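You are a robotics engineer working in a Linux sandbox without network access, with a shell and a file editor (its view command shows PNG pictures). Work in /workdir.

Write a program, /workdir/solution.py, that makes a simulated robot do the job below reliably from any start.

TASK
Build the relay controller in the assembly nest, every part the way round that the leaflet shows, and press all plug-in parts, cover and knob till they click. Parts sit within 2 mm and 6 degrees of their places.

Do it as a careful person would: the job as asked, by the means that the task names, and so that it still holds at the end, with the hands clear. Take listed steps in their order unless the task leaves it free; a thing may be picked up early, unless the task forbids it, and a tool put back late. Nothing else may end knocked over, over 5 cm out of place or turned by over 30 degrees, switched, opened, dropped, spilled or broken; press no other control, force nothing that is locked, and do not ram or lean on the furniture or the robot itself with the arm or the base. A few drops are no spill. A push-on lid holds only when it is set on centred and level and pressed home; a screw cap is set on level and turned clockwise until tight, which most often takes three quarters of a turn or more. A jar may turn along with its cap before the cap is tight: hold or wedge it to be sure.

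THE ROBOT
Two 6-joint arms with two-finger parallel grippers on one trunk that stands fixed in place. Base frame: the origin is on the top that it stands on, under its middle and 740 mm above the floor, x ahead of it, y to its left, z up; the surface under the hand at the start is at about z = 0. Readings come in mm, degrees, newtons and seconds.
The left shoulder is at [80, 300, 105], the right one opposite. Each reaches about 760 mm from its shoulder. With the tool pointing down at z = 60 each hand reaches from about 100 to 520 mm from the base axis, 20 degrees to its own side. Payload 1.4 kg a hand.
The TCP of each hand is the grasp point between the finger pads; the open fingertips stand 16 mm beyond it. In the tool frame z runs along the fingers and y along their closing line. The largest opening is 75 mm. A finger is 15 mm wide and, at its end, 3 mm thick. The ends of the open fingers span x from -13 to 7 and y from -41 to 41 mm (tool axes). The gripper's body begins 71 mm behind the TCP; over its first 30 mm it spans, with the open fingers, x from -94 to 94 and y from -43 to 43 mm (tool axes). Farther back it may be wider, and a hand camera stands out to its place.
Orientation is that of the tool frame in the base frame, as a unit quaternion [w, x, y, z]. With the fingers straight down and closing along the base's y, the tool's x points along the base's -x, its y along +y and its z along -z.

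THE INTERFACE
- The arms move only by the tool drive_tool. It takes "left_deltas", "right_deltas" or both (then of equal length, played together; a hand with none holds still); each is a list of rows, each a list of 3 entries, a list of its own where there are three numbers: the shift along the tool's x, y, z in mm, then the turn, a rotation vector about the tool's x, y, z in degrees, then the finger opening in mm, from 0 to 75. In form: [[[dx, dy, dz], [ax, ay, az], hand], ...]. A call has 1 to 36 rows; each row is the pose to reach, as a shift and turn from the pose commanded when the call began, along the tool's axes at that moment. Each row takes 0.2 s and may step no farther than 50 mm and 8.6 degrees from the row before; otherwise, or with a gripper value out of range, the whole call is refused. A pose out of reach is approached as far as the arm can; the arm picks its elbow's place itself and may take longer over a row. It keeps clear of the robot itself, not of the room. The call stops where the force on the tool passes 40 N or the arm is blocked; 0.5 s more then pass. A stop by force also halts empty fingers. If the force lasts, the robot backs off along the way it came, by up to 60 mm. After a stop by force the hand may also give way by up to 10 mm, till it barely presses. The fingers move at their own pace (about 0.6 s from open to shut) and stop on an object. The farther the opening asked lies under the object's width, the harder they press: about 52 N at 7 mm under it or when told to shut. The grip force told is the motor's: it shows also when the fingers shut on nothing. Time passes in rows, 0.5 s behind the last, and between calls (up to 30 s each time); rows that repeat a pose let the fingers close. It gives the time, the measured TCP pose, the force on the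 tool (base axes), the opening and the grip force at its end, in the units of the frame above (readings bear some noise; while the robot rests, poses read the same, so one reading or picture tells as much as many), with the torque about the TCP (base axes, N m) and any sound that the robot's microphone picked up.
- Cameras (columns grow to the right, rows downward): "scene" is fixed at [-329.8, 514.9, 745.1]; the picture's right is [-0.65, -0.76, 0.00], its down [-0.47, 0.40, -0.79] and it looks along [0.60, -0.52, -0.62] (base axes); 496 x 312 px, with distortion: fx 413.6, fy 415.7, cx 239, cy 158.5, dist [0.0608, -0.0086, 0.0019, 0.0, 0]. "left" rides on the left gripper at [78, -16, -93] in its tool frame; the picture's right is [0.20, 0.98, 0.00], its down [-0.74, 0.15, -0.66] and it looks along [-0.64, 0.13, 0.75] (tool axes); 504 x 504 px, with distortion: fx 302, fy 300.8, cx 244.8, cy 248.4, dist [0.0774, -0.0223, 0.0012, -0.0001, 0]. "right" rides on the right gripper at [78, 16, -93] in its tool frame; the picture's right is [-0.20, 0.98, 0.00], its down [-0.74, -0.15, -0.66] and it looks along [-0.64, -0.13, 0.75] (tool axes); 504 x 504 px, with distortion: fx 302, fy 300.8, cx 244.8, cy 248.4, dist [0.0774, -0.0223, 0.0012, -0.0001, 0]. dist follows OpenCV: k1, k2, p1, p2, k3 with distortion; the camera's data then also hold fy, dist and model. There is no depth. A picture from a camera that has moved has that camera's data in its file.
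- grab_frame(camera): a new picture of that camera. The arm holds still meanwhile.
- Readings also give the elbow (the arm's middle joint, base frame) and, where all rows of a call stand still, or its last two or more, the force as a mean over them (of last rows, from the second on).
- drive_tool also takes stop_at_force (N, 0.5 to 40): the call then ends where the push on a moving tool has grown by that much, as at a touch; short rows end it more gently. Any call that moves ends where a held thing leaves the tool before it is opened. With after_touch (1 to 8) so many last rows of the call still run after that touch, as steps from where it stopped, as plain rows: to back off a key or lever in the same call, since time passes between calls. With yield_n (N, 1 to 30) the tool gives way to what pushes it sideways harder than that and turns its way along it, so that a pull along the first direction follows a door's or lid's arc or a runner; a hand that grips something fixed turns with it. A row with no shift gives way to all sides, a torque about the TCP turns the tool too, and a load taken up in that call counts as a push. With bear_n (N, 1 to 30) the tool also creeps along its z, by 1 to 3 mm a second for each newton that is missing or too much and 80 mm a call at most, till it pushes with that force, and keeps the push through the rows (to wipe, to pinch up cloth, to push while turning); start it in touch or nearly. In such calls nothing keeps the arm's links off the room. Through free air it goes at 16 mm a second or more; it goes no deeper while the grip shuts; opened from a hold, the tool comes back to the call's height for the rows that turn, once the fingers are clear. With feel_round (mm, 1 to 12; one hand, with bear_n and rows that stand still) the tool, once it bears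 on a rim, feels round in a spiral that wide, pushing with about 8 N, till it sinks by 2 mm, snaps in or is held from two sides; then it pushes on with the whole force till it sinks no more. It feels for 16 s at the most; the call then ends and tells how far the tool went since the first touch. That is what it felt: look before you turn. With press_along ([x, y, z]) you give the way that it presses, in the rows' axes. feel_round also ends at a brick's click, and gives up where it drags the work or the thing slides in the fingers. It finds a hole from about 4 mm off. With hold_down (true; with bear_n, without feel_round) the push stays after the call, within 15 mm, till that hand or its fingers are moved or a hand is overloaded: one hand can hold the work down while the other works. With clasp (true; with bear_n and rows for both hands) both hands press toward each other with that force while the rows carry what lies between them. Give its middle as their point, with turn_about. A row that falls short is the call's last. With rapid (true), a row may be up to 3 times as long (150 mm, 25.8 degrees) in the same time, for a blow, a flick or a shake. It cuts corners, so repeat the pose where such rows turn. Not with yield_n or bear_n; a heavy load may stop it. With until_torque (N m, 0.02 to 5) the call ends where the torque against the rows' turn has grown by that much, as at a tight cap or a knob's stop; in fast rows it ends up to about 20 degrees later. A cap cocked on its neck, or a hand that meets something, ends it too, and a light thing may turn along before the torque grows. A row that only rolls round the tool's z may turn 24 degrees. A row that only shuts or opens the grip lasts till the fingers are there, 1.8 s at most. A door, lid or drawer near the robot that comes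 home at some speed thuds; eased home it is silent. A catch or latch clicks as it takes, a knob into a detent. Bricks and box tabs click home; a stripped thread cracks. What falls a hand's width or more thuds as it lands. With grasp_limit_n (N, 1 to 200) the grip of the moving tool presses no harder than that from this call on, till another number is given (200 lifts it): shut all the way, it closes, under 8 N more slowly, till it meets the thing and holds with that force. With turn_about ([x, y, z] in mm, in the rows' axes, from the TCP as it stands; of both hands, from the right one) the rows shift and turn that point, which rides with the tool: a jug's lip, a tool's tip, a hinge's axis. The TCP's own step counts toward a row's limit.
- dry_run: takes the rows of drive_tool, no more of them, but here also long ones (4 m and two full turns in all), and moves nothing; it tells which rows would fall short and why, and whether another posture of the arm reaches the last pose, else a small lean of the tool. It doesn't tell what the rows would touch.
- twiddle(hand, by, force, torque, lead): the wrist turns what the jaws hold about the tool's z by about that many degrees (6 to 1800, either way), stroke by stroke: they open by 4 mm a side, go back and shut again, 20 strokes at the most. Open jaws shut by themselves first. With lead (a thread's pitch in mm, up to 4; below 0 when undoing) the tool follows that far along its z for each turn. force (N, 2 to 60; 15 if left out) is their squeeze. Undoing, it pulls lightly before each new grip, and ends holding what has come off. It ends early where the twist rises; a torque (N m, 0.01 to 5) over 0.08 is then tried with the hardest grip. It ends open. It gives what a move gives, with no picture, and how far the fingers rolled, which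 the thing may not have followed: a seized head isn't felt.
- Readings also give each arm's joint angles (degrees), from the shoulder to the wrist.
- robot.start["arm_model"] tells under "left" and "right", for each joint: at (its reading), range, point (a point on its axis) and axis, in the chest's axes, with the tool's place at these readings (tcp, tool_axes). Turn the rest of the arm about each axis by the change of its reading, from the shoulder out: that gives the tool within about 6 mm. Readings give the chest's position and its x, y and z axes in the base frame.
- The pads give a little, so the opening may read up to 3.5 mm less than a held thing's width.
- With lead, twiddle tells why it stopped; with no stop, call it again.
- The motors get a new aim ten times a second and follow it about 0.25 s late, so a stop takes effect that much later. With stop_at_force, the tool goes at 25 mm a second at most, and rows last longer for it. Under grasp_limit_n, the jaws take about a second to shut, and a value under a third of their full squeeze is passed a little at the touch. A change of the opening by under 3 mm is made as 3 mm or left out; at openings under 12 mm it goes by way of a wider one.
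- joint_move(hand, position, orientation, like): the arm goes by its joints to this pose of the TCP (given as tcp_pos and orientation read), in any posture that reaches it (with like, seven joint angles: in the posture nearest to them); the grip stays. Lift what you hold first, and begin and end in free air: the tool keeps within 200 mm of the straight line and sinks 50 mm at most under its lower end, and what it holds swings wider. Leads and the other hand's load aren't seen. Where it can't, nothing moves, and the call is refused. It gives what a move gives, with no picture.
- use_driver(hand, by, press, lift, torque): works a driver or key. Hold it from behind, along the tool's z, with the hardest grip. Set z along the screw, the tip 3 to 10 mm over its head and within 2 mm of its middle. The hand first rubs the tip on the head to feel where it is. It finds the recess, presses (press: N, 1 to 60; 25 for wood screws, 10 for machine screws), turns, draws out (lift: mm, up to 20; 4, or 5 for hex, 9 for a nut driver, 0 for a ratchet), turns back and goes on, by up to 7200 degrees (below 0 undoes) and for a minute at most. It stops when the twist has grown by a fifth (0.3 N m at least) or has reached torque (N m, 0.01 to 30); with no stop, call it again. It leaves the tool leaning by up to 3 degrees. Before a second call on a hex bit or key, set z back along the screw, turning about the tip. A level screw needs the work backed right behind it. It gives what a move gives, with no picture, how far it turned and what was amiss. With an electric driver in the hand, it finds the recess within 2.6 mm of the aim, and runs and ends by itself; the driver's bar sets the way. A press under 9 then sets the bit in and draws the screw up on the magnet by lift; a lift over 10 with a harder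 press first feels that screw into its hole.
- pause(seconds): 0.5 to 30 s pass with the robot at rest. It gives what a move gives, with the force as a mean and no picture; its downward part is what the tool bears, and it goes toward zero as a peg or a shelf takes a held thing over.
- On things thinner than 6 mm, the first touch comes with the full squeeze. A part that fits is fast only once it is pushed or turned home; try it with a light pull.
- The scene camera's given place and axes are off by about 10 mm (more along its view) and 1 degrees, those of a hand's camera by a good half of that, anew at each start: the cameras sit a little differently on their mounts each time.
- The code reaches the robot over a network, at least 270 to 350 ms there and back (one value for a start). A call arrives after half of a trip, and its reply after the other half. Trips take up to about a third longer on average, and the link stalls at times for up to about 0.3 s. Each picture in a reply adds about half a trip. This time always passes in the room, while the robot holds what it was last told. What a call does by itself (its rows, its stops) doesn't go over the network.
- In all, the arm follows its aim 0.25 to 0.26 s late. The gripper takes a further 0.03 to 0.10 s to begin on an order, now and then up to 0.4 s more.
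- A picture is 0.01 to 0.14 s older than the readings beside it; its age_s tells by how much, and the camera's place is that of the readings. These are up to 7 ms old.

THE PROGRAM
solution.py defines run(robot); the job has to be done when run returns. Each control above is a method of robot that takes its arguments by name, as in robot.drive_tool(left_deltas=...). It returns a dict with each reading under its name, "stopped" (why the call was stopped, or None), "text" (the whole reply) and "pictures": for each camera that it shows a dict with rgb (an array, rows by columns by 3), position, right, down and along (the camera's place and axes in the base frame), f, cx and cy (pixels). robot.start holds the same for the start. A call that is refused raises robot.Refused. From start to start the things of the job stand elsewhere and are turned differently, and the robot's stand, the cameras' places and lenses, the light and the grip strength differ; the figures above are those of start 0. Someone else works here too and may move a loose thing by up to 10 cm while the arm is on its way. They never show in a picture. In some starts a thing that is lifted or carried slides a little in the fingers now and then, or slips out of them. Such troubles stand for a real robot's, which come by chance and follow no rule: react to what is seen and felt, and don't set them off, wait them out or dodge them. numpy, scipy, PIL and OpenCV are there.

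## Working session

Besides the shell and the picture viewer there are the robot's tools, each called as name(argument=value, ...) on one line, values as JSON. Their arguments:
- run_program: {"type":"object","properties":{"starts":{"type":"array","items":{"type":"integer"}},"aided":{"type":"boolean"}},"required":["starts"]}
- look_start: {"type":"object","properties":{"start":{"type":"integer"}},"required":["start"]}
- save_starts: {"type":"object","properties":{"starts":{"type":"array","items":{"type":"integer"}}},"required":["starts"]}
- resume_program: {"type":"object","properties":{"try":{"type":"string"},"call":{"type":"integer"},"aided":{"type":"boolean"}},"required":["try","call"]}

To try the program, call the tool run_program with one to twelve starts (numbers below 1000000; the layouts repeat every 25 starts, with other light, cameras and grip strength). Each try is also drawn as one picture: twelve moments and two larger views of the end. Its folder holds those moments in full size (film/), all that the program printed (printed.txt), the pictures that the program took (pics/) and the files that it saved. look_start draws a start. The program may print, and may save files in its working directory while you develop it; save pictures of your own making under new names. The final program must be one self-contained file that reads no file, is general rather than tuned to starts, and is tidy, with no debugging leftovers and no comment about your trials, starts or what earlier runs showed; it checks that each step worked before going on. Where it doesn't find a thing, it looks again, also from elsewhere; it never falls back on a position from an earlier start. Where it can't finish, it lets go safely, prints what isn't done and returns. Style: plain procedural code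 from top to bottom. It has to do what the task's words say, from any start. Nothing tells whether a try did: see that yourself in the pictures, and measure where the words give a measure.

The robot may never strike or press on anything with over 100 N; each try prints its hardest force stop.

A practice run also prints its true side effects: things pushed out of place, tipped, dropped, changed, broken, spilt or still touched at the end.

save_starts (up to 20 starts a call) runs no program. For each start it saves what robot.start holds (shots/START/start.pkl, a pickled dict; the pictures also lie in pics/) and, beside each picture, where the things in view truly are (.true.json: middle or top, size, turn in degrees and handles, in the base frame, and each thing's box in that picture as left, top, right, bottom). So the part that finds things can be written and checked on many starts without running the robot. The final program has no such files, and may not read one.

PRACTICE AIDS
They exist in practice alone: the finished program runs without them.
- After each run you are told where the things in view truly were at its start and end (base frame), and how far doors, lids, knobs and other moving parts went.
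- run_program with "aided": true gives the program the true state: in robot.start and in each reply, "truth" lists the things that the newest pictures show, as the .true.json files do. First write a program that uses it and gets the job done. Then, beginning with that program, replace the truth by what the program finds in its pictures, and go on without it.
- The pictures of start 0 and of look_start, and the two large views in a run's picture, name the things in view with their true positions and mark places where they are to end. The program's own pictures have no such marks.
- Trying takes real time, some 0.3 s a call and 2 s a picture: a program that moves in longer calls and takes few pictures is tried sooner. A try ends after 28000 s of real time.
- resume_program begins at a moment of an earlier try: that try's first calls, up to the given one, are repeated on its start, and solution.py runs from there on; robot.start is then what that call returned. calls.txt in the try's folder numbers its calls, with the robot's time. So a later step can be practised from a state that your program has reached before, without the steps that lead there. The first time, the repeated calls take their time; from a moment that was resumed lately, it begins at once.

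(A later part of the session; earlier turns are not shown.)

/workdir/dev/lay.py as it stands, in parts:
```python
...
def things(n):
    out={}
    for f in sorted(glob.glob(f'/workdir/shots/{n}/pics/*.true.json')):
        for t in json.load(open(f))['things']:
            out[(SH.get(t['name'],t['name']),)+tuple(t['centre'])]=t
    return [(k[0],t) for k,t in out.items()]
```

```bash
cd /workdir; wc -l src/*.py; cat src/70_finding.py
```

```text
    92 src/10_geometry.py
   188 src/20_arms.py
   197 src/30_shapes.py
    83 src/35_bulk.py
   433 src/40_vision.py
    85 src/50_calibration.py
   223 src/60_motion.py
   348 src/70_finding.py
   245 src/80_planning.py
   189 src/85_handling.py
   328 src/90_job.py
  2411 total
# ---------------------------------------------------------------- finding things
# A thing is a dict: its name, kind and pose, the pose in which it would rest at the origin, whether it lies
# flat on the mat, its grip (its pose in the tool frame) while it is held, and whether it is built in.

PARTS = ["base", "board", "yellow relay", "teal relay", "second yellow relay", "fuse", "display", "cover", "knob",
         "orange plug", "green plug"]
LARGE = ("nest", "tray", "board", "cover", "base")
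SURVEY = np.radians([[0, -22, 110, 80, 90, 0], [-15, -25, 120, 75, 120, -110], [-35, -35, 110, 80, 75, 60],
                     [-10, -20, 95, 80, 80, 75], [-10, -10, 80, 80, 55, 110], [-5, -30, 115, 80, 45, 90]])


def kind_of(name):
    return name.replace("second ", "")


def middle_of(thing):
    return moved(thing["pose"], SHAPES[thing["kind"]]["middle"])


def is_upset(thing):
    """Whether a thing lies on its side or on its top."""
    return thing["kind"] in TOPPLERS or thing["pose"][2, 2] < 0.6


def record(name, T, sightings=(), flat=False):
    """Notes a thing at a new place, with what some views told of it."""
    kind = kind_of(name)
    rest = max(RESTS[kind], key=lambda rest: rest[2, :3] @ T[2, :3])
    thing = NOW["things"][name] = dict(name=name, kind=kind, pose=T, rest=rest, flat=flat, built=False)
    NOW["sightings"] += [dict(s, thing=thing) for s in sightings if s["found"] > 0.55 * s["sought"] and s["found"] > 15]
    return thing


def views_of(names, pictures):
    """Views in which all but the named thing or things make up the scene."""
    scene = [(SHAPES[t["kind"]], t["pose"]) for t in NOW["things"].values() if t["name"] not in np.atleast_1d(names)]
    views = []
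    for picture in pictures:
        hands = [(finger_shape(gap), tool_pose(hand, q)) for hand, (q, gap) in picture["hands"].items()]
        hands += [(PALM, tool_pose(OTHER[picture["hand"]]))] * bool(NOW["held"])
        views.append((picture, camera_pose(picture), scene + hands))
    return views


def showing(pictures, point, margin=10):
    """Those pictures in which a point may show."""
    kept = []
    for picture in pictures:
        seen = moved(inverse(camera_pose(picture)), point)
        column, row = project(picture, seen).astype(int)
        if seen[2] > 30 and margin <= min(column, row) and max(column, row) < 504 - margin and not picture["robot"][row, column]:
            kept.append(picture)
    return kept


def hide_others(name, pictures):
    """Hides the known things, so that they aren't taken for the named one."""
    known = [(MARK if t["kind"] == "nest" and name not in LARGE else SHAPES[t["kind"]]["bulk"], t["pose"])
             for t in NOW["things"].values() if t["name"] != name and t["kind"] != "tray"]
    low = [(SHAPES[kind]["bulk"], NOW["things"][kind]["pose"]) for kind in ("nest", "tray") if kind in NOW["things"] and kind != name]
    for picture in pictures:
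        picture["hidden"] = picture["robot"] | outline_mask(picture, known, 1)
        picture["ground"] = np.maximum(picture["odds"][..., 0], outline_mask(picture, low, 1) * np.uint8(200))


def bare_assembly(name, pictures):
    """Hides of the nest and of what is built in it only what is coloured like the named part, which may have fallen onto it."""
    kind, things = kind_of(name), NOW["things"].values()
    fixed = [t for t in things if t["built"] or t["kind"] == "nest"]
    loose = [(SHAPES[t["kind"]]["bulk"], t["pose"]) for t in things if not t["built"] and t["name"] not in (name, "nest", "tray")]
    alike = [PAINTS.index(paint) for paint in {"base": ["dark"], "knob": ["dark"]}.get(kind, [TELLTALE[kind]])]
    for picture in pictures:
        back = inverse(camera_pose(picture))
        _, paint, _, owner = cast([(SHAPES[t["kind"]], back @ t["pose"]) for t in fixed], rays(picture, np.mgrid[1:504:3, 1:504:3].T))
        same, solid = (cv2.dilate(np.kron(mask.reshape(168, 168), np.ones((3, 3), np.uint8)), np.ones((7, 7), np.uint8))
                       for mask in (np.isin(paint, alike), owner >= 0))
        picture["hidden"] = picture["robot"] | outline_mask(picture, loose, 1) | (same > 0)
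        picture["ground"] = np.maximum(picture["ground"], solid * np.uint8(200))


def variants(kind, T):
    """The poses in which a shape would have about the same outline as at T."""
    centre = pose(None, SHAPES[kind]["middle"])
    turns = FACES if kind == "knob" else [yawed(angle) for angle in range(0, 360, {"tray": 360, "display": 90}.get(kind, 180))]
    if kind in TOPPLERS:
        turns = [hinge(0, np.radians(angle)) @ turn for angle in range(0, 360, 180 if kind == "fuse" else 90)
                 for turn in turns[:1 if kind == "fuse" else 2]]
    return [T @ centre @ turn @ inverse(centre) for turn in turns]


def gain(views, shape, T):
    """Square mm of the pictures that a shape at T explains better than what lies behind it, and all that it covers."""
    total, area, step = 0.0, 1e-6, shape["radius"] / 22
    grid = np.mgrid[-25:26, -25:26].reshape(2, -1).T
    grid = grid[np.linalg.norm(grid, axis=1) < 25] * step
    for picture, camera, others in views:
        back = inverse(camera)
        centre = moved(back @ T, shape["middle"])
        points = centre + grid @ Rotation.align_vectors([centre], [(0, 0, 1)])[0].as_matrix().T[:2]
        pixels = project(picture, points)
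        column, row = pixels.round().astype(int).clip(0, 503).T
        shown = (pixels > 0).all(1) & (pixels < 503).all(1) & (points[:, 2] > 20) & ~picture["robot"][row, column]
        if shown.any():
            sights, odds = points[shown] / points[shown, 2:], picture["odds"][row[shown], column[shown]] / 255
            depth, paint, _, _ = cast([(shape, back @ T)], sights)
            behind, backdrop, _, _ = cast(overlapping(picture, [(s, back @ P) for s, P in others], pixels[shown]), sights)
            front = np.flatnonzero(depth < behind)
            total += (odds[front, paint[front]] - odds[front, backdrop[front]]).sum() * step ** 2
            area += len(front) * step ** 2
    return total, area


def edge_merit(sightings):
    """How well a fitted pose explains the edges of some views, on the scale of gain()."""
    return sum((s["found"] - 0.5 * s["sought"]) * s["seen"][2, 3] / 60 for s in sightings)


def identify(name, pictures, seeds, spread=(4, 4, 3, 10, 10, 10)):
    """Fits every variant of some rough poses: (score, pose, quality, sightings) for each, the best first."""
    kind, views = kind_of(name), views_of(name, pictures)
    shape, results = SHAPES[kind], []
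    for k, seed in enumerate(seeds):
        if any(mm < 4 and degrees < 15 for T in seeds[:k] for mm, degrees in (apart(T, V) for V in variants(kind, seed))):
            continue
        for start in variants(kind, seed):
            T, quality, sightings = fit(views, shape, start, spread, (5, 3, 1.8, 1.2, 0.8))
            results.append((gain(views, shape, T)[0] + edge_merit(sightings), T, quality, sightings))
    return sorted(results, key=lambda result: -result[0])


def search(name, pictures, near=None):
    """The likely poses of a thing in some pictures, the best first. In doubt, it may lie askew, even on the assembly."""
    hide_others(name, pictures)
    kind, rated = kind_of(name), []
    shape = SHAPES[kind]
    slack = (4, 4) if kind in LARGE else (8, 16)
    likely = hunt(pictures, kind, near, slack, 3000 if near is None else 1500, 24)[:10]
    for paint in UPSET_TELLTALES.get(kind, []) if near or NOW["doubt"] else []:
        likely += hunt(pictures, kind, near, slack, 2000, 24, paint)[:4]
    if NOW["doubt"] and name in PARTS:
        bare_assembly(name, pictures)
        around = near or (middle_of(NOW["things"]["nest"]), 150)
        likely += hunt(pictures, kind, around, (12, 16), 4000, 40, "dark" if kind == "knob" else None, kind not in LARGE)[:8]
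    for T, score in likely:
        middle = moved(T, shape["middle"])
        in_reach = name not in PARTS or distance_from_shoulder(middle) < 820 and middle[0] > -50
        fresh = all(np.linalg.norm(middle[:2] - miss[:2]) > 30 for missed, miss in NOW["misses"] if missed == name)
        if score > 0.15 and in_reach and fresh:
            better, area = gain(views_of(name, showing(pictures, middle)), shape, T)
            rated += [(score + better / area, T)] * int(better > 0.05 * area)
    return [T for rating, T in sorted(rated, key=lambda r: -r[0]) if rating > 0.4]


def find_large(name, pictures):
    """Finds a large thing in single pictures, while the arms' errors are still unknown."""
    hide_others(name, pictures)
    found = []
    for picture in pictures:
        seeds = [T for T, score in hunt([picture], name, slack=(15, 3), tries=1500, keep=15)[:2] if score > 0.25]
        for seed in seeds:
            best = identify(name, [picture], [seed], (10, 10, 15, 3, 3, 4))[0]
            if best[2] > 0.75:
                found.append(best)
                break
    alike = [[r for r in found if apart(r[1], T)[0] < 70 and apart(r[1], T)[1] < 15] for _, T, _, _ in found]
    best = max(alike, key=lambda group: sum(r[3][0]["found"] for r in group), default=None)
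    if best:
        record(name, best[0][1], [r[3][0] for r in best], flat=True)


def find_leaflet(pictures):
    """The leaflet stands somewhere behind the nest, and faces it."""
    hide_others("leaflet", pictures)
    T = NOW["things"]["nest"]["pose"] @ shift(y=300)
    for extent in (140, 25):
        steps = np.linspace(-extent, extent, 15)
        poses = np.array([T @ shift(x, y) @ yawed(turn) for x in steps for y in steps for turn in steps[1::3] / 20])
        scores = likeness(pictures, SHAPES["leaflet"], poses)
        T = poses[scores.argmax()]
    fitted, quality, _ = fit(views_of("leaflet", pictures), SHAPES["leaflet"], T, (10, 10, 1, 0.3, 0.3, 2),
                             (9, 6, 4, 2.5, 1.4, 0.8), play=(2, 0, 0.5))
    record("leaflet", fitted if quality > 0.6 else T)


def survey():
    """Looks all round from safe postures, learns the arms' errors and notes everything that shows; tells if the nest does."""
    for hand in SIDE:
        calibrate_seat(develop(NOW["robot"].start["pictures"][hand], hand))
        restate(hand)
    for turn in (0, 8, -8):
        pictures = []
        for k, q in enumerate(SURVEY + np.radians([turn, 0, 0, 0, turn, 0])):
            send({hand: in_between(hand, [NOW["command"][hand], q]) for hand in SIDE}, 0 if k else 35)
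            pictures += [snap(hand) for hand in SIDE]
        for picture in pictures[:2]:
            calibrate_seat(picture)
        study(pictures)
        if "nest" in NOW["things"]:
            find_leaflet(pictures)
            gather(["bin"] + PARTS + ["second bin"], pictures)
            mark("survey")
            return True
    return False


def study(pictures):
    """Finds the large things, and from them the arms' errors."""
    for picture in pictures:
        cover_robot(picture)
    for name in LARGE:
        find_large(name, pictures)
    calibrate(8)
    for picture in pictures:
        cover_robot(picture)
    for name in [name for name in LARGE if name in NOW["things"]]:
        old = NOW["things"][name]
        _, T, _, _ = identify(name, pictures, [old["pose"]])[0]
        NOW["sightings"] = [s for s in NOW["sightings"] if s["thing"] is not old]
        record(name, T, [s for view in views_of(name, pictures) for s in fit([view], SHAPES[name], T, (3, 3, 3, 1, 1, 1))[2]
                         if s["found"] > 0.7 * s["sought"]], flat=True)
    calibrate(5)


def gather(names, pictures):
    """Notes those of the named things that are still missing where they most likely show."""
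    for name in sorted(names, key=lambda name: name in ("display", "knob")):
        likely = name not in NOW["things"] and search(name, pictures)
        if likely:
            record(name, likely[0])


def refresh(picture, skip=None):
    """Learns from the nest in a new picture, and follows the loose things that have been moved."""
    nest = NOW["things"]["nest"]
    for sighting in fit(views_of("nest", [picture]), SHAPES["nest"], nest["pose"], (4, 4, 4, 1, 1, 1))[2]:
        if sighting["found"] > max(60, 0.7 * sighting["sought"]):
            NOW["sightings"].append(dict(sighting, thing=nest))
    for name, thing in list(NOW["things"].items()):
        loose = name in PARTS and name != skip and not thing["built"] and "grip" not in thing
        if loose and showing([picture], middle_of(thing), 30):
            shape = SHAPES[thing["kind"]]
            better, area = gain(views_of(name, [picture]), shape, thing["pose"])
            likely = better < 0.1 * area and area > 100 and search(name, [picture], (middle_of(thing), 120))
            if likely and np.linalg.norm(moved(likely[0], shape["middle"]) - middle_of(thing)) > 8:
                record(name, likely[0])


def same_pose(kind, A, B):
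    if kind == "knob":
        return np.linalg.norm(A[:3, 3] - B[:3, 3]) < 5
    return any(mm < 6 and degrees < 25 for mm, degrees in [apart(A, B), apart(A, B @ yawed(180))][:2 if kind == "fuse" else 1])


def levelled(thing, eye):
    """The pose at rest on the mat that looks most like a thing's pose from some place."""
    rest, middle, seen = thing["rest"], SHAPES[thing["kind"]]["middle"], middle_of(thing)
    place = eye + (seen - eye) * (moved(rest, middle)[2] - eye[2]) / (seen[2] - eye[2])
    turn = thing["pose"] @ inverse(rest)
    return hinge(2, np.arctan2(turn[1, 0] - turn[0, 1], turn[0, 0] + turn[1, 1]), place) @ pose(rest[:3, :3]) @ shift(*-middle)


def note_resting(name, pictures, T, quality, sightings):
    """Notes a thing that was fitted to some pictures; as lying flat if it touches nothing else and looks as good that way."""
    shape, thing = SHAPES[kind_of(name)], record(name, T)
    for twin in [t for t in NOW["things"].values() if t is not thing and t["kind"] == thing["kind"] and not t["built"]]:
        if np.linalg.norm(middle_of(twin) - middle_of(thing)) < 16:
            del NOW["things"][twin["name"]]
    start = levelled(thing, camera_pose(pictures[-1])[:3, 3])
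    flat = fit(views_of(name, pictures), shape, start, (4, 4, 3, 0.5, 0.5, 4), (5, 3, 1.8, 1.2, 0.8))
    free = leeway([(shape["bulk"], P) for P in (T, start, flat[0])], surroundings([thing], -50)) > 2
    say("   flat", free, "%.2f" % flat[1], flat[0][:3, 3].round(1), flat[0][2, :3].round(2))
    if free and flat[1] > quality - 0.1:
        record(name, flat[0], flat[2], abs(moved(flat[0], shape["middle"])[2] - moved(start, shape["middle"])[2]) < 5)
    else:
        record(name, T, sightings)
    calibrate()


def tell_ends_apart(name, pictures, T):
    """For a large thing whose ends look nearly alike: by how much the likelier way round leads, and its fit that way."""
    shape, views = SHAPES[kind_of(name)], views_of(name, pictures)
    lead = gain(views, shape, T)[0] - gain(views, shape, T @ yawed(180))[0]
    return abs(lead), fit(views, shape, T @ yawed(180 * (lead < 0)), (3, 3, 3, 3, 3, 3), (1.8, 1.2, 0.8))


def examine(name):
    """Looks at a thing closely, from several sides, till its pose is beyond doubt; tells whether it was found."""
    kind, pictures, sides, blanks = kind_of(name), [], [], 0
    shape = SHAPES[kind]
    for _ in range(6):
        thing = NOW["things"][name]
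        middle, top = middle_of(thing), thing["pose"][:3, 2] * is_upset(thing)

        def dislike(toward):
            likest = max([toward @ side for side in sides], default=0)
            return 400 * abs(toward[2] - (0.75 if sides else 0.9)) + 900 * max(0, likest - 0.65) - 200 * (toward @ top) * bool(sides)

        picture = look_at(middle, max(2.2 * shape["radius"], 150 if pictures else 190 + 50 * blanks), dislike)
        if picture is None:
            return False
        sides.append(unit(camera_pose(picture)[:3, 3] - middle))
        refresh(picture, name)
        for group in [pictures + [picture], [picture]][:1 + bool(pictures)]:
            seeds = [thing["pose"]] + search(name, group, (middle, 125))[:8 if NOW["doubt"] else 1]
            results = identify(name, group, seeds + [seeds[:2][-1] @ shift(x) for x in (-36, -24, -12, 12, 24, 36) if name in LARGE])
            if any(s["view"] == len(group) - 1 and s["found"] > 0.42 * s["sought"] for s in results[0][3]):
                break
        else:
            say("  ", name, "blank %.2f" % results[0][2])
            blanks += 1
            if blanks > 1 + len(pictures):
                return False
            continue
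        pictures = group
        score, T, quality, sightings = results[0]
        lead = score - max([r[0] for r in results if not same_pose(kind, r[1], T)], default=-1e3)
        if kind == "base":
            lead, (T, quality, sightings) = tell_ends_apart(name, pictures, T)
        say("  ", name, len(pictures), picture["hand"], "q %.2f lead %.0f" % (quality, lead), T[:3, 3].round(1), T[2, :3].round(2))
        if quality > (0.66 if NOW["doubt"] and len(pictures) < 4 else 0.5) and lead > 30 and len(pictures) > 1:
            note_resting(name, pictures, T, quality, sightings)
            return True
        record(name, T)
    return False


def look_around(name):
    """Searches the mat, spot by spot, for a thing that is missing."""
    nest = NOW["things"]["nest"]["pose"]
    spots = moved(nest, np.array([(x, y, 0.0) for y in (0, -170, 150, 290) for x in (0, 220, -220, 440, -440)]))
    for spot in spots[(spots[:, 0] > 30) & (np.linalg.norm(spots, axis=1) < 900)]:
        picture = look_at(spot + NOW["chance"].normal(0, 25, 3) * (1, 1, 0), 280)
        gather(PARTS, [picture] if picture else [])
        if name in NOW["things"]:
            return


def locate(name):
    """The named thing, with its pose just seen."""
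    for _ in range(4):
        if name not in NOW["things"]:
            look_around(name)
        if name in NOW["things"]:
            if examine(name):
                return NOW["things"][name]
            NOW["misses"].append((name, middle_of(NOW["things"].pop(name))))
    NOW["misses"].clear()
    raise Trouble(f"the {name} can't be found")
```

```bash
cd /workdir; cat src/40_vision.py; grep -n "leaflet" src/*.py
```

```text
# ---------------------------------------------------------------- seeing
# A picture is the robot's dict with a few more entries. A scene is a list of (shape, pose).

def project(picture, points):
    """Pixels of points given in the camera's frame."""
    depth = np.maximum(points[..., 2], 1)
    x, y = points[..., 0] / depth, points[..., 1] / depth
    k1, k2, p1, p2 = picture["dist"][:4]
    r = np.minimum(x * x + y * y, 2.0)
    swell = 1 + k1 * r + k2 * r * r
    return np.stack([picture["f"] * (x * swell + 2 * p1 * x * y + p2 * (r + 2 * x * x)) + picture["cx"],
                     picture["fy"] * (y * swell + p1 * (r + 2 * y * y) + 2 * p2 * x * y) + picture["cy"]], -1)


def rays(picture, pixels):
    """Directions in the camera's frame, with z = 1, of some pixels."""
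    lens = np.array([[picture["f"], 0, picture["cx"]], [0, picture["fy"], picture["cy"]], [0, 0, 1]])
    flat = cv2.undistortPoints(np.array(pixels, float).reshape(-1, 1, 2), lens, np.array(picture["dist"], float))[:, 0]
    return np.column_stack([flat, np.ones(len(flat))])


def camera_pose(picture):
    return tool_pose(picture["hand"], picture["joints"]) @ camera_seat(picture["hand"])


def cast(scene, directions):
    """Depth, paint, face normal and scene index of what rays meet; the scene is in the camera's frame."""
    count = len(directions)
    nearness, paint = np.full(count, 1e-6, np.float32), np.zeros(count, int)
    normal, owner = np.zeros((count, 3)), np.full(count, -1)
    columns = directions.T.astype(np.float32)
    for index, (shape, T) in enumerate(scene):
        planes = shape["planes"] @ inverse(T)
        scaled = (planes[..., :3] / -planes[..., 3:]).astype(np.float32)
        front, solids = planes[..., 3] > 0, np.arange(len(planes))[:, None]
        sides = []
        for side, filler in ((front, 9), (~front & planes[..., :3].any(2), -9)):
            order = np.argsort(~side, 1, "stable")[:, :max(1, side.sum(1).max())]
            rows = np.where(side[solids, order, None], scaled[solids, order], np.float32([0, 0, filler]))
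            sides.append((order, (rows.reshape(-1, 3) @ columns).reshape(*order.shape, count)))
        enter = sides[0][1].min(1)
        enter[(enter < sides[1][1].max(1)) | (enter > 1)] = 0
        hit = np.flatnonzero(enter.max(0) > nearness)
        solid = enter[:, hit].argmax(0)
        nearness[hit], owner[hit], paint[hit] = enter[solid, hit], index, shape["paint"][solid]
        normal[hit] = planes[solid, sides[0][0][solid, sides[0][1][solid, :, hit].argmin(1)], :3]
    return 1 / nearness, paint, normal, owner


def overlapping(picture, scene, pixels):
    """Those members of a scene in the camera's frame that may show among some pixels."""
    low, high = pixels.min(0) - 6, pixels.max(0) + 6
    kept = []
    for shape, T in scene:
        corners = moved(T, shape["corners"])
        outline = project(picture, corners)
        if corners[:, 2].max() > 0 and (corners[:, 2].min() < 10 or (outline.max(0) > low).all() and (outline.min(0) < high).all()):
            kept.append((shape, T))
    return kept


def edge_samples(picture, shape, T, others):
    """Points on those edges of a shape that should show, with the change across each of colour and of tint alone."""
    dots = shape["dots"]
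    points, tangents = moved(T, dots[:, :3]), dots[:, 3:6] @ T[:3, :3].T
    pixels = project(picture, points)
    along = project(picture, points + 0.1 * tangents) - pixels
    scale = np.linalg.norm(along, axis=1) * 10
    inside = (points[:, 2] > 20) & (pixels > 4).all(1) & (pixels < np.array(picture["rgb"].shape[1::-1]) - 5).all(1)
    walked = np.cumsum(inside * scale * np.linalg.norm(np.diff(dots[:, :3], axis=0, prepend=0), axis=1).clip(0, 3))
    spaced = np.diff(walked // max(2.5, walked[-1] / 2500), prepend=-1) > 0
    index = np.flatnonzero(inside & spaced & (dots[:, 6] * scale > 0.9))
    index = index[~picture["covered"][pixels[index, 1].astype(int), pixels[index, 0].astype(int)]]
    if len(index) < 6:
        return None
    scene = [(shape, T)] + overlapping(picture, others, pixels[index])
    index = index[cast(scene, points[index] / points[index, 2:])[0] > points[index, 2] - 0.25]
    if len(index) < 6:
        return None
    across = unit(along[index])[:, ::-1] * (-1, 1)
    sight, aside = points[index] / points[index, 2:], np.column_stack([across, np.zeros(len(index))]) / picture["f"]
    (depth_a, paint_a, normal_a, owner_a), (depth_b, paint_b, normal_b, owner_b) = (cast(scene, sight + s * aside) for s in (-0.4, 0.4))
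    coloured = paint_a != paint_b
    folded = ((normal_a * normal_b).sum(1) < 0.85) | (np.abs(depth_a - depth_b) > 2.5)
    width = np.where(coloured, 1.4, 3.0)[:, None]
    alone = (cast(scene, sight - width * aside)[1] == paint_a) & (cast(scene, sight + width * aside)[1] == paint_b)
    keep = (coloured | folded) & alone & ((owner_a == 0) | (owner_b == 0))
    if keep.sum() < 6:
        return None
    change = PALETTE[paint_b[keep]] - PALETTE[paint_a[keep]]
    tint = change - change.mean(1, keepdims=True)
    return dict(points=dots[index[keep], :3], pixels=pixels[index[keep]], across=across[keep], coloured=coloured[keep],
                changes=np.stack([unit(change), 1.3 * unit(tint) * (np.linalg.norm(tint, axis=1, keepdims=True) > 25)], 2))


def find_edges(picture, samples, pixels):
    """Adds to each sample the offsets and strengths of the best edges within some pixels across it."""
    offsets = np.arange(-pixels - 1, pixels + 1.01, 0.5)
    line = samples["pixels"][:, None] + samples["across"][:, None] * offsets[:, None]
    along = samples["across"][:, None, ::-1] * (1, -1)
    profile = sum(cv2.remap(picture["colour"], (line + k * along).astype(np.float32), None, cv2.INTER_CUBIC,
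                            borderMode=cv2.BORDER_REPLICATE) for k in (-1, 0, 1)) / 3
    slope = (profile[:, 3:] + profile[:, 2:-1] - profile[:, 1:-2] - profile[:, :-3]) / 2
    offsets = (offsets[3:] + offsets[:-3]) / 2
    score = np.where(samples["coloured"][:, None], (slope @ samples["changes"]).max(2), np.linalg.norm(slope, axis=2))
    middle = score[:, 1:-1]
    peaks = np.where((middle > score[:, :-2]) & (middle >= score[:, 2:]) & (middle > 2), middle, 0)
    best, row = np.argsort(-peaks, 1)[:, :4], np.arange(len(peaks))[:, None]
    a, b, c = score[row, best], score[row, best + 1], score[row, best + 2]
    samples["offsets"] = offsets[best + 1] + 0.5 * np.clip(0.5 * (a - c) / np.minimum(a - 2 * b + c, -1e-6), -0.5, 0.5)
    strength = peaks[row, best]
    samples["strength"] = strength / (strength.max(1, keepdims=True) + 1e-6) * strength / (strength + 8)


def match_edges(samples, expected, width):
    """For each sample, the offset of the edge that it most likely belongs to, and how sure that is."""
    weights = samples["strength"] * np.exp(-0.5 * ((samples["offsets"] - expected[:, None]) / width) ** 2)
    total = weights.sum(1)
    return (weights * samples["offsets"]).sum(1) / (total + 1e-12), total / (total + 0.1)


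def edge_term(view, shape, frame, local, width, play, signs=(1,)):
    """What a view, a (picture, camera pose, scene of other things), tells of a shape at frame @ local; None if it doesn't show.

    play is how far the shape may seem off in this view alone: mm in any direction, mm along the line of sight, and degrees.
    signs tell how each of the unknown twists of frame moves the shape in this view.
    """
    picture, camera, others = view
    back = inverse(camera)
    carrier = back @ frame
    samples = edge_samples(picture, shape, carrier @ local, [(s, back @ P) for s, P in others])
    if samples is None:
        return None
    find_edges(picture, samples, int(2.5 * width + 1))
    points = moved(local, samples["points"])
    seen = moved(carrier, points)
    pull = np.column_stack([samples["across"], -(samples["across"] * seen[:, :2]).sum(1) / seen[:, 2]])
    pull = pull * picture["f"] / seen[:, 2:] @ carrier[:3, :3]
    sight = np.append(unit(inverse(carrier)[:3, 3]), (0, 0, 0)) * play[1]
    return dict(picture=picture, seen=carrier, local=local, samples=samples, slopes=np.hstack([pull, np.cross(points, pull)]),
                play=np.diag(variances([play[0]] * 3 + [play[2]] * 3)) + np.outer(sight, sight), mixing=np.kron(signs, np.eye(6)),
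                step=np.zeros(6), before=np.zeros(6))


def best_step(terms, stiffness, state, width):
    """The step of the unknown twists, which now stand at state, that draws all terms' shapes best onto their edges."""
    for narrow in np.linspace(width, 0.55 * width, 5):
        matrix, vector = stiffness, -stiffness @ state
        for term in terms:
            slopes = term["slopes"]
            target, weight = match_edges(term["samples"], slopes @ term["step"], narrow)
            weight = weight * np.where(term["samples"]["coloured"], 1, 0.5) / (4 * max(narrow, 0.6) ** 2)
            term["matrix"], term["vector"] = slopes.T @ (slopes * weight[:, None]), slopes.T @ (weight * target)
            soften = np.linalg.inv(np.eye(6) + term["matrix"] @ term["play"])
            term["firm"], term["pull"] = soften @ term["matrix"], soften @ (term["vector"] + term["matrix"] @ term["before"])
            matrix, vector = matrix + term["mixing"].T @ term["firm"] @ term["mixing"], vector + term["mixing"].T @ term["pull"]
        step = np.linalg.solve(matrix, vector)
        for term in terms:
            term["offset"] = term["play"] @ (term["pull"] - term["firm"] @ term["mixing"] @ step)
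            term["step"] = term["mixing"] @ step + term["offset"] - term["before"]
    return step


def sighting_of(term):
    """What is kept of a term: its equations, and how many of the sought edge points were found."""
    found = match_edges(term["samples"], term["slopes"] @ term["step"], 0.6)[1][term["samples"]["coloured"]]
    return dict({key: term[key] for key in ("view", "seen", "local", "matrix", "vector")}, found=found.sum(), sought=len(found) + 3,
                hand=term["picture"]["hand"], joints=term["picture"]["joints"])


def share_found(sightings):
    return sum(s["found"] for s in sightings) / max(1, sum(s["sought"] for s in sightings))


def least_share(sightings):
    """The share of the edges that were found in the worst of those views that show enough of them."""
    return min([s["found"] / s["sought"] for s in sightings if s["sought"] > 18], default=share_found(sightings))


def fit(views, shape, T, spread, widths=(4, 2, 1.2, 0.8), frame=None, play=(1, 0, 0.3)):
    """Draws a shape onto the edges in some views. spread tells how far T may be off, in mm and degrees along the axes of frame.

    Gives the pose, the share of the edges that were found, and a sighting for each view that shows the shape.
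    """
    frame = pose(None, moved(T, shape["middle"])) if frame is None else frame
    local, state, offsets = inverse(frame) @ T, np.zeros(6), np.zeros((len(views), 6))
    for width in widths:
        terms = [edge_term(view, shape, frame @ twist(state) @ twist(offset), local, width, play if len(views) > 1 else (0, 0, 0))
                 for view, offset in zip(views, offsets)]
        terms = [dict(term, view=k, before=offsets[k].copy()) for k, term in enumerate(terms) if term]
        if not terms:
            return T, 0.0, []
        state = untwist(twist(state) @ twist(best_step(terms, np.diag(1 / variances(spread)), state, width)))
        for term in terms:
            offsets[term["view"]] = term["offset"]
    sightings = [sighting_of(term) for term in terms]
    return frame @ twist(state) @ local, share_found(sightings), sightings


# Ranges of hue (degrees), saturation and brightness of each paint, once the colours are balanced on the mat.
TINTS = {"mat": (152, 190, 0.115, 0.4, 65, 235), "pale": (-99, 399, -1, 0.13, 95, 999), "dark": (-99, 399, -1, 2, -99, 92),
         "yellow": (39, 62, 0.3, 2, 70, 999), "orange": (11, 38, 0.35, 2, 50, 999), "red": (-14, 10, 0.4, 2, 50, 999),
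         "teal": (175, 192, 0.41, 2, 55, 999), "green": (115, 155, 0.37, 2, 40, 999), "pcb": (154, 174, 0.38, 2, 40, 220),
         "olive": (66, 102, 0.22, 2, 55, 999), "blue": (196, 226, 0.36, 2, 52, 999), "pink": (-45, -6, 0.1, 0.4, 110, 999),
         "grey": (190, 270, -1, 0.4, -99, 160)}


def tint_table():
    """For 64 levels of red, green and blue: the odds, from 0 to 255, of each paint."""
    levels = np.arange(64, dtype=np.float32) * 5 + 2.5
    hue, saturation, value = cv2.cvtColor(np.array(np.meshgrid(levels, levels, levels, indexing="ij")).reshape(3, 1, -1).T.copy(),
                                          cv2.COLOR_RGB2HSV)[:, 0].T
    odds = np.ones((len(hue), len(PAINTS)))
    for paint, ranges in TINTS.items():
        for k, (level, soft) in enumerate([((hue + 60) % 360 - 60, 6), (saturation, 0.07), (value, 40)]):
            odds[:, PAINTS.index(paint)] *= np.clip(np.minimum(level - ranges[2 * k], ranges[2 * k + 1] - level) / soft + 0.5, 0, 1)
    odds[:, PAINTS.index("dark")] *= 1 - 0.7 * odds[:, 3:10].max(1)
    odds[:, PAINTS.index("grey")] = odds[:, [PAINTS.index("grey"), PAINTS.index("dark")]].max(1)
    odds[:, PAINTS.index("hole")] = odds[:, PAINTS.index("dark")]
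    odds[:, PAINTS.index("steel")] = odds[:, PAINTS.index("digits")] = np.maximum(1 - odds[:, 3:12].max(1) - 0.7 * odds[:, 0], 0)
    return (odds * 255).astype(np.uint8)


TINT_TABLE = tint_table()


def outline_mask(picture, placed, grow=0):
    """The pixels covered by some (bulk, pose in the world)."""
    mask = np.zeros(picture["rgb"].shape[:2], np.uint8)
    back = inverse(camera_pose(picture))
    for bulk, T in placed:
        x, y, z = (back @ T @ bulk["middle"])[:3]
        for cloud in bulk["clouds"] if max(abs(x), abs(y)) - z < 1.5 * bulk["radius"] else []:
            points = moved(back @ T, cloud)
            if points[:, 2].min() < 40:
                points = np.vstack([(points[::3, None] + (points - points[::3, None]) * part).reshape(-1, 3)
                                    for part in (0.25, 0.5, 0.75, 1)])
            points = points[(points[:, 2] > 15) & (np.abs(points[:, :2]).max(1) < 3 * points[:, 2])]
            if len(points):
                cv2.fillConvexPoly(mask, cv2.convexHull(project(picture, points).round().astype(np.int32)), 1)
    return cv2.dilate(mask, np.ones((2 * grow + 1, 2 * grow + 1), np.uint8)) > 0


def cover_robot(picture):
    """Marks the robot in a picture: all of it as hidden, and as covered but for its fingers and what lies behind a held thing."""
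    back = inverse(camera_pose(picture))
    depth = min([(back @ tool_pose(hand))[2, 3] for hand in NOW["held"]], default=np.inf)
    seen, covering = [], [(FIXTURES, np.eye(4))]
    for hand, (q, gap) in picture["hands"].items():
        frames = true_chain(hand, q)
        gripper = gripper_bulks(hand, frames[-1], gap)
        body = gripper[4:5] + link_bulks(frames)[:4] if hand == picture["hand"] else gripper[4:] + link_bulks(frames)
        seen += gripper[:4] + body
        covering += [(bulk, T) for bulk, T in body if (back @ T @ bulk["middle"])[2] < depth]
    picture["covered"] = outline_mask(picture, covering, 2)
    picture["robot"] = picture["hidden"] = picture["covered"] | outline_mask(picture, seen, 3)


def develop(picture, hand):
    """Adds the joint angles at a picture, its colours balanced on the mat, and the odds of each paint."""
    flange = pose(nearest_rotation(np.column_stack([picture[key] for key in ("right", "down", "along")])), picture["position"])
    colour = picture["rgb"].astype(np.float32)
    red, green, blue = colour[::4, ::4].reshape(-1, 3).T
    mat = (red > 0.62 * green) & (red < 0.86 * green) & (blue > 0.87 * green) & (blue < 1.06 * green) & (green > 80)
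    if mat.mean() > 0.04:
        NOW["balance"][hand] = PALETTE[0] / np.median([red[mat], green[mat], blue[mat]], 1)
    colour *= NOW["balance"][hand].astype(np.float32)
    levels = np.minimum(cv2.GaussianBlur(colour, (3, 3), 0.6) // 5, 63).astype(int)
    joints = dict(NOW["joints"], **{hand: unchain(hand, flange @ inverse(MOUNT[hand]), slack=1)})
    picture = dict(picture, hand=hand, joints=joints[hand], hands={h: (joints[h], NOW["gap"][h]) for h in SIDE},
                   colour=colour, odds=TINT_TABLE[levels @ (4096, 64, 1)])
    picture["ground"] = picture["odds"][..., 0]
    cover_robot(picture)
    return picture


def snap(hand):
    return develop(NOW["robot"].grab_frame(camera=hand)["pictures"][hand], hand)


def add_patches(kind):
    """Points on a shape's faces with their paints, and points that lie just outside its outline."""
    shape, chance = SHAPES[kind], np.random.default_rng(0)
    found = []
    for direction in unit(np.array(box(1, 1.1, 1.2) + [(0.1, 0, 1), (1, 0.1, 0), (-1, 0.1, 0)])):
        eye = pose(Rotation.align_vectors([-direction], [(0, 0, 1)])[0].as_matrix(), shape["middle"] + 20 * shape["radius"] * direction)
        aims = moved(inverse(eye), chance.uniform(shape["corners"][0], shape["corners"][-1], (300, 3)))
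        depth, paint, normal, owner = cast([(shape, inverse(eye))], aims / aims[:, 2:])
        rows = np.column_stack([moved(eye, aims / aims[:, 2:] * depth[:, None]), normal @ eye[:3, :3].T, paint])
        found.append(rows[(owner == 0) & ((rows[:, 5] > -0.5) | (kind in UPSET_TELLTALES))])
    found = np.vstack(found)
    found = found[(found[:, 6] != PAINTS.index("steel")) | (kind == "display")]
    weight = np.bincount(found[:, 6].astype(int))[found[:, 6].astype(int)] ** -0.5
    shape["patches"] = found[chance.choice(len(found), 80 if kind in UPSET_TELLTALES else 60, replace=False, p=weight / weight.sum())]
    gap, halo = 1.5 + 0.04 * shape["radius"], []
    for axis, a, b in itertools.product(range(3), (-1, 1), (-1, 1)):
        first, second = np.eye(3)[(axis + 1) % 3] * a, np.eye(3)[(axis + 2) % 3] * b
        number = int(1.5 + 7 * shape["half"][axis] / shape["radius"])
        for along in (np.arange(number) + 0.5) / number * 2 - 1:
            point = shape["middle"] + (first + second) * (shape["half"] + gap) + np.eye(3)[axis] * along * shape["half"]
            halo.append([*point, *first, *second])
    shape["halo"] = np.array(halo)


def likeness(pictures, shape, poses):
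    """From -1 to 1: how well the colours in some pictures agree with a shape at each of several poses."""
    patches, halo = shape["patches"], shape["halo"]
    points = np.vstack([patches[:, :3], halo[:, :3]]).T.astype(np.float32)
    paints, inner = patches[:, 6].astype(int), len(patches)
    main = np.bincount(paints).argmax()
    total, trust = np.zeros(len(poses)), np.zeros(len(poses))
    for picture in pictures:
        local = (inverse(camera_pose(picture)) @ poses).astype(np.float32)
        middle = local[:, :3, :3] @ shape["middle"] + local[:, :3, 3]
        near = np.flatnonzero((np.abs(middle[:, :2]).max(1) < 0.85 * middle[:, 2] + shape["radius"]) & (middle[:, 2] > 20))
        R = local[near, :3, :3]
        seen = (R @ points).transpose(0, 2, 1) + local[near, None, :3, 3]
        pixels = (project(picture, seen) + 0.5).astype(np.int32)
        column, row = pixels[..., 0].clip(0, 503), pixels[..., 1].clip(0, 503)
        shown = (column == pixels[..., 0]) & (row == pixels[..., 1]) & (seen[..., 2] > 15) & ~picture["hidden"][row, column]
        eye = unit(-(middle[near, None] @ R)[:, 0])
        facing = np.clip(eye @ patches[:, 3:6].T * 2.5 - 0.25, 0, 1)
        edge = (eye @ halo[:, 3:6].T) * (eye @ halo[:, 6:].T) < 0
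        odds = picture["odds"]
        inside = odds[row[:, :inner], column[:, :inner], paints] / 127.5 - 1
        outside = (picture["ground"][row[:, inner:], column[:, inner:]] - odds[row[:, inner:], column[:, inner:], main].astype(float)) / 255
        score, share = 0, 1
        for value, weight, known, part in [(inside, facing, shown[:, :inner], 0.6), (outside, edge, shown[:, inner:], 0.4)]:
            score = score + part * (value * weight * known).sum(1) / ((weight * known).sum(1) + 1e-6)
            share = share * (weight * known).sum(1) / (weight.sum(1) + 1e-6)
        total[near] += score * share * (2 + score) ** 2
        trust[near] += share * (2 + score) ** 2
    return total / np.maximum(trust + 0.6, 5.0)


def support(spots, kind):
    """About the height of what a thing would lie on at some spots: the nest or what is built in it, the tray or the mat."""
    heights = np.zeros(len(spots))
    for thing in NOW["things"].values():
        shape = SHAPES[thing["kind"]]
        if thing["built"] or thing["kind"] in {"nest", "tray"} - {kind}:
            inside = (shape["half"] - np.abs(moved(inverse(thing["pose"]), spots[:, :3])))[:, :2].min(1)
            top = thing["pose"][2, 3] * thing["built"] + shape["middle"][2] + shape["half"][2]
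            heights = np.maximum(heights, np.clip(0.5 + inside / 20, 0, 1) * top)
    return heights


def hunt(pictures, kind, near=None, slack=(4, 4), tries=3000, keep=30, upset=None, askew=False):
    """Likely poses of a thing that is at rest, the best first, with their likeness.

    near is a (place, radius) to search in; slack lets the height and the tilt differ, in mm and degrees.
    The search starts from the patches of a telltale paint; with upset, from those of that paint on the thing fallen over.
    With askew, the thing may lean any way.
    """
    shape, chance = SHAPES[kind], NOW["chance"]
    paint = PAINTS.index(upset or TELLTALE[kind])
    rests = RESTS[kind] + RESTS[kind][:2] * 4 if kind in TOPPLERS else RESTS[kind][1:] if upset else RESTS[kind][:1]
    rests = np.array(rests)[chance.integers(len(rests), size=tries)]
    if askew:
        rests[:, :3, :3] = Rotation.from_quat(chance.normal(size=(tries, 4))).as_matrix()
        rests[:, 2, 3] = -(rests[:, 2, :3] @ shape["dots"][::10, :3].T).min(1)
    marks = shape["patches"][shape["patches"][:, 6] == paint][:, :3]
    marks = (rests[:, :3, :3] @ marks[chance.integers(len(marks), size=tries), :, None])[..., 0] + rests[:, :3, 3]
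    sights = [np.zeros((0, 7))]
    for picture in pictures:
        _, blobs, stats, _ = cv2.connectedComponentsWithStats(((picture["odds"][..., paint] > 140) & ~picture["hidden"]).astype(np.uint8))
        rows, columns = np.nonzero(blobs)
        area = stats[blobs[rows, columns], cv2.CC_STAT_AREA]
        pick = chance.permutation(np.flatnonzero(area > 5))[:20000]
        if len(pick):
            camera = camera_pose(picture)
            directions = rays(picture, np.column_stack([columns[pick], rows[pick]])) @ camera[:3, :3].T
            sights.append(np.column_stack([np.tile(camera[:3, 3], (len(pick), 1)), directions, area[pick] ** -0.6 * len(area) / len(pick)]))
    sights = np.vstack(sights)
    ground = sights[:, :2] + sights[:, 3:5] * (marks[:, 2].mean() - sights[:, 2:3]) / np.minimum(sights[:, 5:6], -1e-3)
    centre, radius = near or ((350, 0), 900)
    sights = sights[np.linalg.norm(ground - centre[:2], axis=1) < radius + shape["radius"]]
    if not len(sights):
        return []
    sights = sights[chance.choice(len(sights), tries, p=sights[:, 6] / sights[:, 6].sum())]
    states = np.zeros((tries, 6))
    for _ in range(2):
        spots = sights[:, :3] + sights[:, 3:6] * (marks[:, 2:] + states[:, 2:3] - sights[:, 2:3]) / sights[:, 5:6]
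        states[:, 2] = support(spots, kind)
    middles = rests[:, :3, :3] @ shape["middle"] + rests[:, :3, 3]
    states[:, 5] = chance.uniform(-np.pi, np.pi, tries)
    states[:, :2] = (spots + Rotation.from_rotvec(states[:, 3:]).apply(middles - marks))[:, :2]

    def rate(states, rests):
        poses = np.tile(np.eye(4), (len(states), 1, 1))
        poses[:, :3, :3] = Rotation.from_euler("xyz", states[:, 3:]).as_matrix() @ rests[:, :3, :3]
        poses[:, :3, 3] = states[:, :3] - poses[:, :3, :3] @ shape["middle"]
        poses[:, 2, 3] += rests[:, 2, :3] @ shape["middle"] + rests[:, 2, 3]
        oddness = ((states[:, 2] - support(states, kind)) / slack[0]) ** 2 + (np.degrees(states[:, 3:5]) ** 2).sum(1) / slack[1] ** 2
        oddness += 6 if upset or askew else 3 * (np.abs(rests[:, 2, 0]) < 0.5) * (kind in TOPPLERS)
        return poses, likeness(pictures, shape, poses) - 0.02 * oddness - (np.linalg.norm(states[:, :2] - centre[:2], axis=1) > radius)

    best = np.argsort(-rate(states, rests)[1])[:keep]
    states, rests = states[best], rests[best]
    pace = 2.5 + 0.04 * shape["radius"]
    scale = np.array([pace, pace, slack[0] / 2, *np.radians([slack[1] / 2] * 2), 1.2 * pace / shape["radius"]])
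    for size in (1.5, 1, 0.7, 0.5, 0.3):
        tried = states[:, None] + chance.normal(size=(len(states), 20, 6)) * scale * size * (np.arange(20) > 0)[:, None]
        poses, scores = rate(tried.reshape(-1, 6), np.repeat(rests, 20, 0))
        best = scores.reshape(-1, 20).argmax(1) + 20 * np.arange(len(states))
        states, poses, scores = tried.reshape(-1, 6)[best], poses[best], scores[best]
    likely = []
    for k in np.argsort(-scores):
        if all(mm > 0.3 * shape["radius"] or degrees > 25 for mm, degrees in (apart(poses[k], T) for T, _ in likely)):
            likely.append((poses[k], scores[k]))
    return likely


TELLTALE = {"nest": "dark", "base": "grey", "board": "blue", "cover": "blue", "yellow relay": "yellow", "teal relay": "teal",
            "fuse": "red", "orange plug": "orange", "green plug": "green", "display": "pcb", "knob": "pale", "tray": "pink",
            "bin": "dark", "leaflet": "pale"}
UPSET_TELLTALES = {"knob": ["dark"], "display": ["pcb", "olive"], "cover": ["pale"]}
TOPPLERS = ("yellow relay", "teal relay", "fuse", "orange plug", "green plug")

# The poses in which each kind of thing can rest on the mat, the usual ones first. The topplers can't stand on their pins.
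FACES = [hinge(0, np.radians(angle)) for angle in (0, 90, 180, 270)] + [pitched(-90), pitched(90)]
TURNS = dict({kind: FACES[::-1] for kind in TOPPLERS}, knob=FACES, cover=FACES[:4],
             display=[hinge(0, np.radians(angle)) for angle in (0, 106, -153, -107, -38)]
             + [pitched(angle) for angle in (55, -55, 120, -120)])
RESTS = {kind: [raised(T, -moved(T, shape["dots"][:, :3])[:, 2].min(initial=0)) for T in TURNS.get(kind, FACES[:1])]
         for kind, shape in SHAPES.items()}
for each in SHAPES:
    add_patches(each)
SHAPES["leaflet"].update(
    patches=np.array([(x, -96.5 + 0.5075 * z, z, 0, -0.89, 0.45, PAINTS.index("pale"))
                      for z in (3, 9, 20, 45) for x in np.linspace(-205, 205, 21)]),
    halo=np.array([(x, y, 0, 0, 0, 1, 0, 0, -1) for x, y in [*itertools.product(np.linspace(-205, 205, 15), (-102, -115)),
                                                           *itertools.product((-230, -217, 217, 230), (-98, -92, -86, -80))]]))
src/30_shapes.py:185:    "leaflet": make_shape([(LEAFLET, "pale")], 3.0, None, [[(x, y - 5, z) for x, y, z in LEAFLET] + box(210, (0, 96.5), (0, 0))]),
src/35_bulk.py:53:    """The table of the mat, the robot's fixed parts, the wall behind the leaflet and all things at rest but those to skip.
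src/35_bulk.py:55:    The leaflet is only card: the more often a step has failed, the nearer to it the hands may come.
src/35_bulk.py:61:            if thing["kind"] == "leaflet":
src/40_vision.py:416:            "bin": "dark", "leaflet": "pale"}
src/40_vision.py:429:SHAPES["leaflet"].update(
src/70_finding.py:171:def find_leaflet(pictures):
src/70_finding.py:172:    """The leaflet stands somewhere behind the nest, and faces it."""
src/70_finding.py:173:    hide_others("leaflet", pictures)
src/70_finding.py:178:        scores = likeness(pictures, SHAPES["leaflet"], poses)
src/70_finding.py:180:    fitted, quality, _ = fit(views_of("leaflet", pictures), SHAPES["leaflet"], T, (10, 10, 1, 0.3, 0.3, 2),
src/70_finding.py:182:    record("leaflet", fitted if quality > 0.6 else T)
src/70_finding.py:199:            find_leaflet(pictures)
```

```bash
cd /workdir; cat dev/resurvey.py; cat dev/lay.py; grep -n -A22 'def leaflet' src/30_shapes.py; cat /tmp/lc0.txt | tail -n 3; ls /tmp/leaf | wc -l
```

```text
"""Replays the survey of a try from its saved pictures."""
import sys, glob, os, json
import lib
from lib import *
from PIL import Image
np.set_printoptions(precision=1, suppress=True, linewidth=200)
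def load_pic(f):
    p = json.load(open(f[:-4] + '.json')); p['rgb'] = np.array(Image.open(f).convert('RGB')); return p
def files(d): return sorted([f for f in glob.glob(d + '/pics/*.png') if 'scene' not in f], key=lambda f: int(os.path.basename(f).split('_')[0]))
def hand_of(f): return os.path.basename(f)[:-4].split('_')[1]
def joints_of(p, hand):
    flange = pose(nearest_rotation(np.column_stack([p[k] for k in ("right", "down", "along")])), p["position"])
    return unchain(hand, flange @ inverse(MOUNT[hand]), slack=1)
class R: n = 0
def survey_pictures(d):
    fs = files(d)
    NOW.clear()
    NOW.update(robot=R(), joints={}, gap={h: 75 for h in SIDE}, opening={}, things={}, held={}, registered={}, sightings=[], misses=[], fumbles=[],
               clicks=0, doubt=0, chance=np.random.default_rng(0), balance={h: np.ones(3) for h in SIDE}, trim={h: np.zeros(6) for h in SIDE},
               learnt={h: np.concatenate([np.zeros(12), SAG, np.zeros(6)]) for h in SIDE})
    pictures = []
    for k in range(7):
        pair = {hand_of(f): load_pic(f) for f in fs[2 * k:2 * k + 2]}
        NOW['joints'] = {h: joints_of(pair[h], h) for h in SIDE}
        NOW['gap'] = {h: [75, 35, 0][min(k, 2)] for h in SIDE}
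        got = [develop(pair[h], h) for h in SIDE] if k else [calibrate_seat(develop(pair[h], h)) for h in SIDE]
        pictures += got if k else []
    for p in pictures[:2]: calibrate_seat(p)
    study(pictures)
    return pictures
def show():
    for n, t in NOW['things'].items():
        print('  %-20s' % n, middle_of(t), round(np.degrees(np.arctan2(t['pose'][1, 0], t['pose'][0, 0]))))
if __name__ == '__main__':
    lib.LOUD.append(1)
    for d in sys.argv[1:]:
        print(d); P = survey_pictures('/workdir/runs/' + d); find_leaflet(P); gather(["bin"] + PARTS + ["second bin"], P); show()
import json,glob,numpy as np
SH={'dark grey housing base':'base','blue main board':'board','yellow plug-in relay':'yellow','teal plug-in relay':'teal','red fuse carrier':'fuse','green terminal plug':'green','orange terminal plug':'orange','small display board':'display','pale grey housing cover':'cover','black knob':'knob','foam kit tray':'tray','controller leaflet':'leaflet','finished goods bin':'bin'}
def things(n):
    out={}
    for f in sorted(glob.glob(f'/workdir/shots/{n}/pics/*.true.json')):
        for t in json.load(open(f))['things']:
            out[(SH.get(t['name'],t['name']),)+tuple(t['centre'])]=t
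    return [(k[0],t) for k,t in out.items()]
18
```

```bash
cd /workdir; grep -n -B2 -A3 "LEAFLET" src/30_shapes.py; sed -n 50,83p src/35_bulk.py; cd dev; python - <<'E'
import lay, numpy as np
for n in range(25):
    T=dict(lay.things(n))
    l=T.get('leaflet'); ne=[t for k,t in T.items() if 'nest' in k]
    if l: print(n, l['centre'], l.get('turn'), l.get('size'), [(t['centre'], t.get('turn')) for t in ne])
E
```

```text
164-          (-30, -45.6, 1.9, 15.4), (-50, -68, 3.1, 23.8), (-62, -94, 4.5, 25)]
165-RELAY_XS, FUSE_X = (-59, -41, -23), -6.5
166:LEAFLET = [(x, y, z) for x in (-210, 210) for y, z in ((-96.5, 0), (38, 265), (40, 264), (-94.5, 0))]
167-
168-SHAPES = {
169-    "nest": make_shape(nest_solids(), 1.2, box(124.7, 44.8, (0, 8)), [box(124.7, 44.8, (0, 8))] + [s for s, _ in nest_solids()[2:]]),
--
183-    "tray": make_shape([(box(88, 56, (0, 14)), "pale"), (patch(85, 53, 14), "pink")], 2.0),
184-    "bin": make_shape([(box(75, 55, (0, 60)), "dark")], 2.0),
185:    "leaflet": make_shape([(LEAFLET, "pale")], 3.0, None, [[(x, y - 5, z) for x, y, z in LEAFLET] + box(210, (0, 96.5), (0, 0))]),
186-}
187-PALM = make_shape([(box((-94, 7), 41, (-84, -64)), "dark"), (drum(-44, 0, 31, (-170, -84), 10), "dark")], 20)
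188-FINGER_SHAPES = {}


def surroundings(skip=(), floor=0):
    """The table of the mat, the robot's fixed parts, the wall behind the leaflet and all things at rest but those to skip.

    The leaflet is only card: the more often a step has failed, the nearer to it the hands may come.
    """
    tables = [table_of([(FLOOR, shift(z=floor)), (FIXTURES, np.eye(4))])]
    for thing in NOW["things"].values():
        if not any(thing is other for other in [*skip, *NOW["held"].values()]):
            tables.append(table_of([(SHAPES[thing["kind"]]["bulk"], thing["pose"])]))
            if thing["kind"] == "leaflet":
                tables[-1:] = tables[-1] + (0, 0, 0, NOW["doubt"] / 5), table_of([(WALL, thing["pose"])])
    return np.vstack(tables)


def leeways(movers, table, most=30.0):
    """For each solid of a table, about how near the movers come to it, up to most."""
    gaps = np.full(len(table), float(most))
    for bulk, T in movers:
        near = np.flatnonzero((table @ (T @ bulk["middle"])).max(1) < bulk["radius"] + most)
        if len(near):
            gaps[near] = np.minimum(gaps[near], (table[near] @ T @ bulk["skin"]).max(1).min(1) - bulk["padding"])
    return gaps


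def leeway(movers, table, most=30.0):
    return leeways(movers, table, most).min()


def arm_leeways(hand, q, table, most=30.0, gap=None):
    """leeways() of a whole arm, with those of its hand from its own shoulder and upper arm at the end."""
    movers = arm_bulks(hand, q, gap)
    return np.append(leeways(movers[:-6] + movers[-4:], table, most), leeways(movers[:-6], table_of(movers[-6:-4]), most))
0 [616.0, -87.0, 133.0] None [420.0, 193.0, 265.0] []
1 [618.0, 150.0, 133.0] None [420.0, 193.0, 265.0] []
2 [589.0, -45.0, 133.0] None [420.0, 193.0, 265.0] []
3 [556.0, -34.0, 133.0] None [420.0, 193.0, 265.0] []
4 [582.0, -45.0, 133.0] None [420.0, 193.0, 265.0] []
5 [614.0, 168.0, 133.0] None [420.0, 193.0, 265.0] []
6 [622.0, -68.0, 133.0] None [420.0, 193.0, 265.0] []
7 [567.0, -41.0, 133.0] None [420.0, 193.0, 265.0] []
8 [563.0, -60.0, 133.0] None [420.0, 193.0, 265.0] []
9 [574.0, 59.0, 133.0] None [420.0, 193.0, 265.0] []
10 [612.0, -36.0, 133.0] None [420.0, 193.0, 265.0] []
11 [609.0, -29.0, 133.0] None [420.0, 193.0, 265.0] []
12 [585.0, 232.0, 133.0] None [420.0, 193.0, 265.0] []
13 [606.0, -90.0, 133.0] None [420.0, 193.0, 265.0] []
14 [534.0, -125.0, 133.0] None [420.0, 193.0, 265.0] []
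15 [591.0, 18.0, 133.0] None [420.0, 193.0, 265.0] []
16 [580.0, -54.0, 133.0] None [420.0, 193.0, 265.0] []
17 [558.0, -88.0, 133.0] None [420.0, 193.0, 265.0] []
18 [607.0, -57.0, 133.0] None [420.0, 193.0, 265.0] []
19 [588.0, 109.0, 133.0] None [420.0, 193.0, 265.0] []
20 [608.0, 17.0, 133.0] None [420.0, 193.0, 265.0] []
21 [589.0, -50.0, 133.0] None [420.0, 193.0, 265.0] []
22 [602.0, -113.0, 133.0] None [420.0, 193.0, 265.0] []
23 [601.0, -165.0, 133.0] None [420.0, 193.0, 265.0] []
24 [575.0, -67.0, 133.0] None [420.0, 193.0, 265.0] []
```

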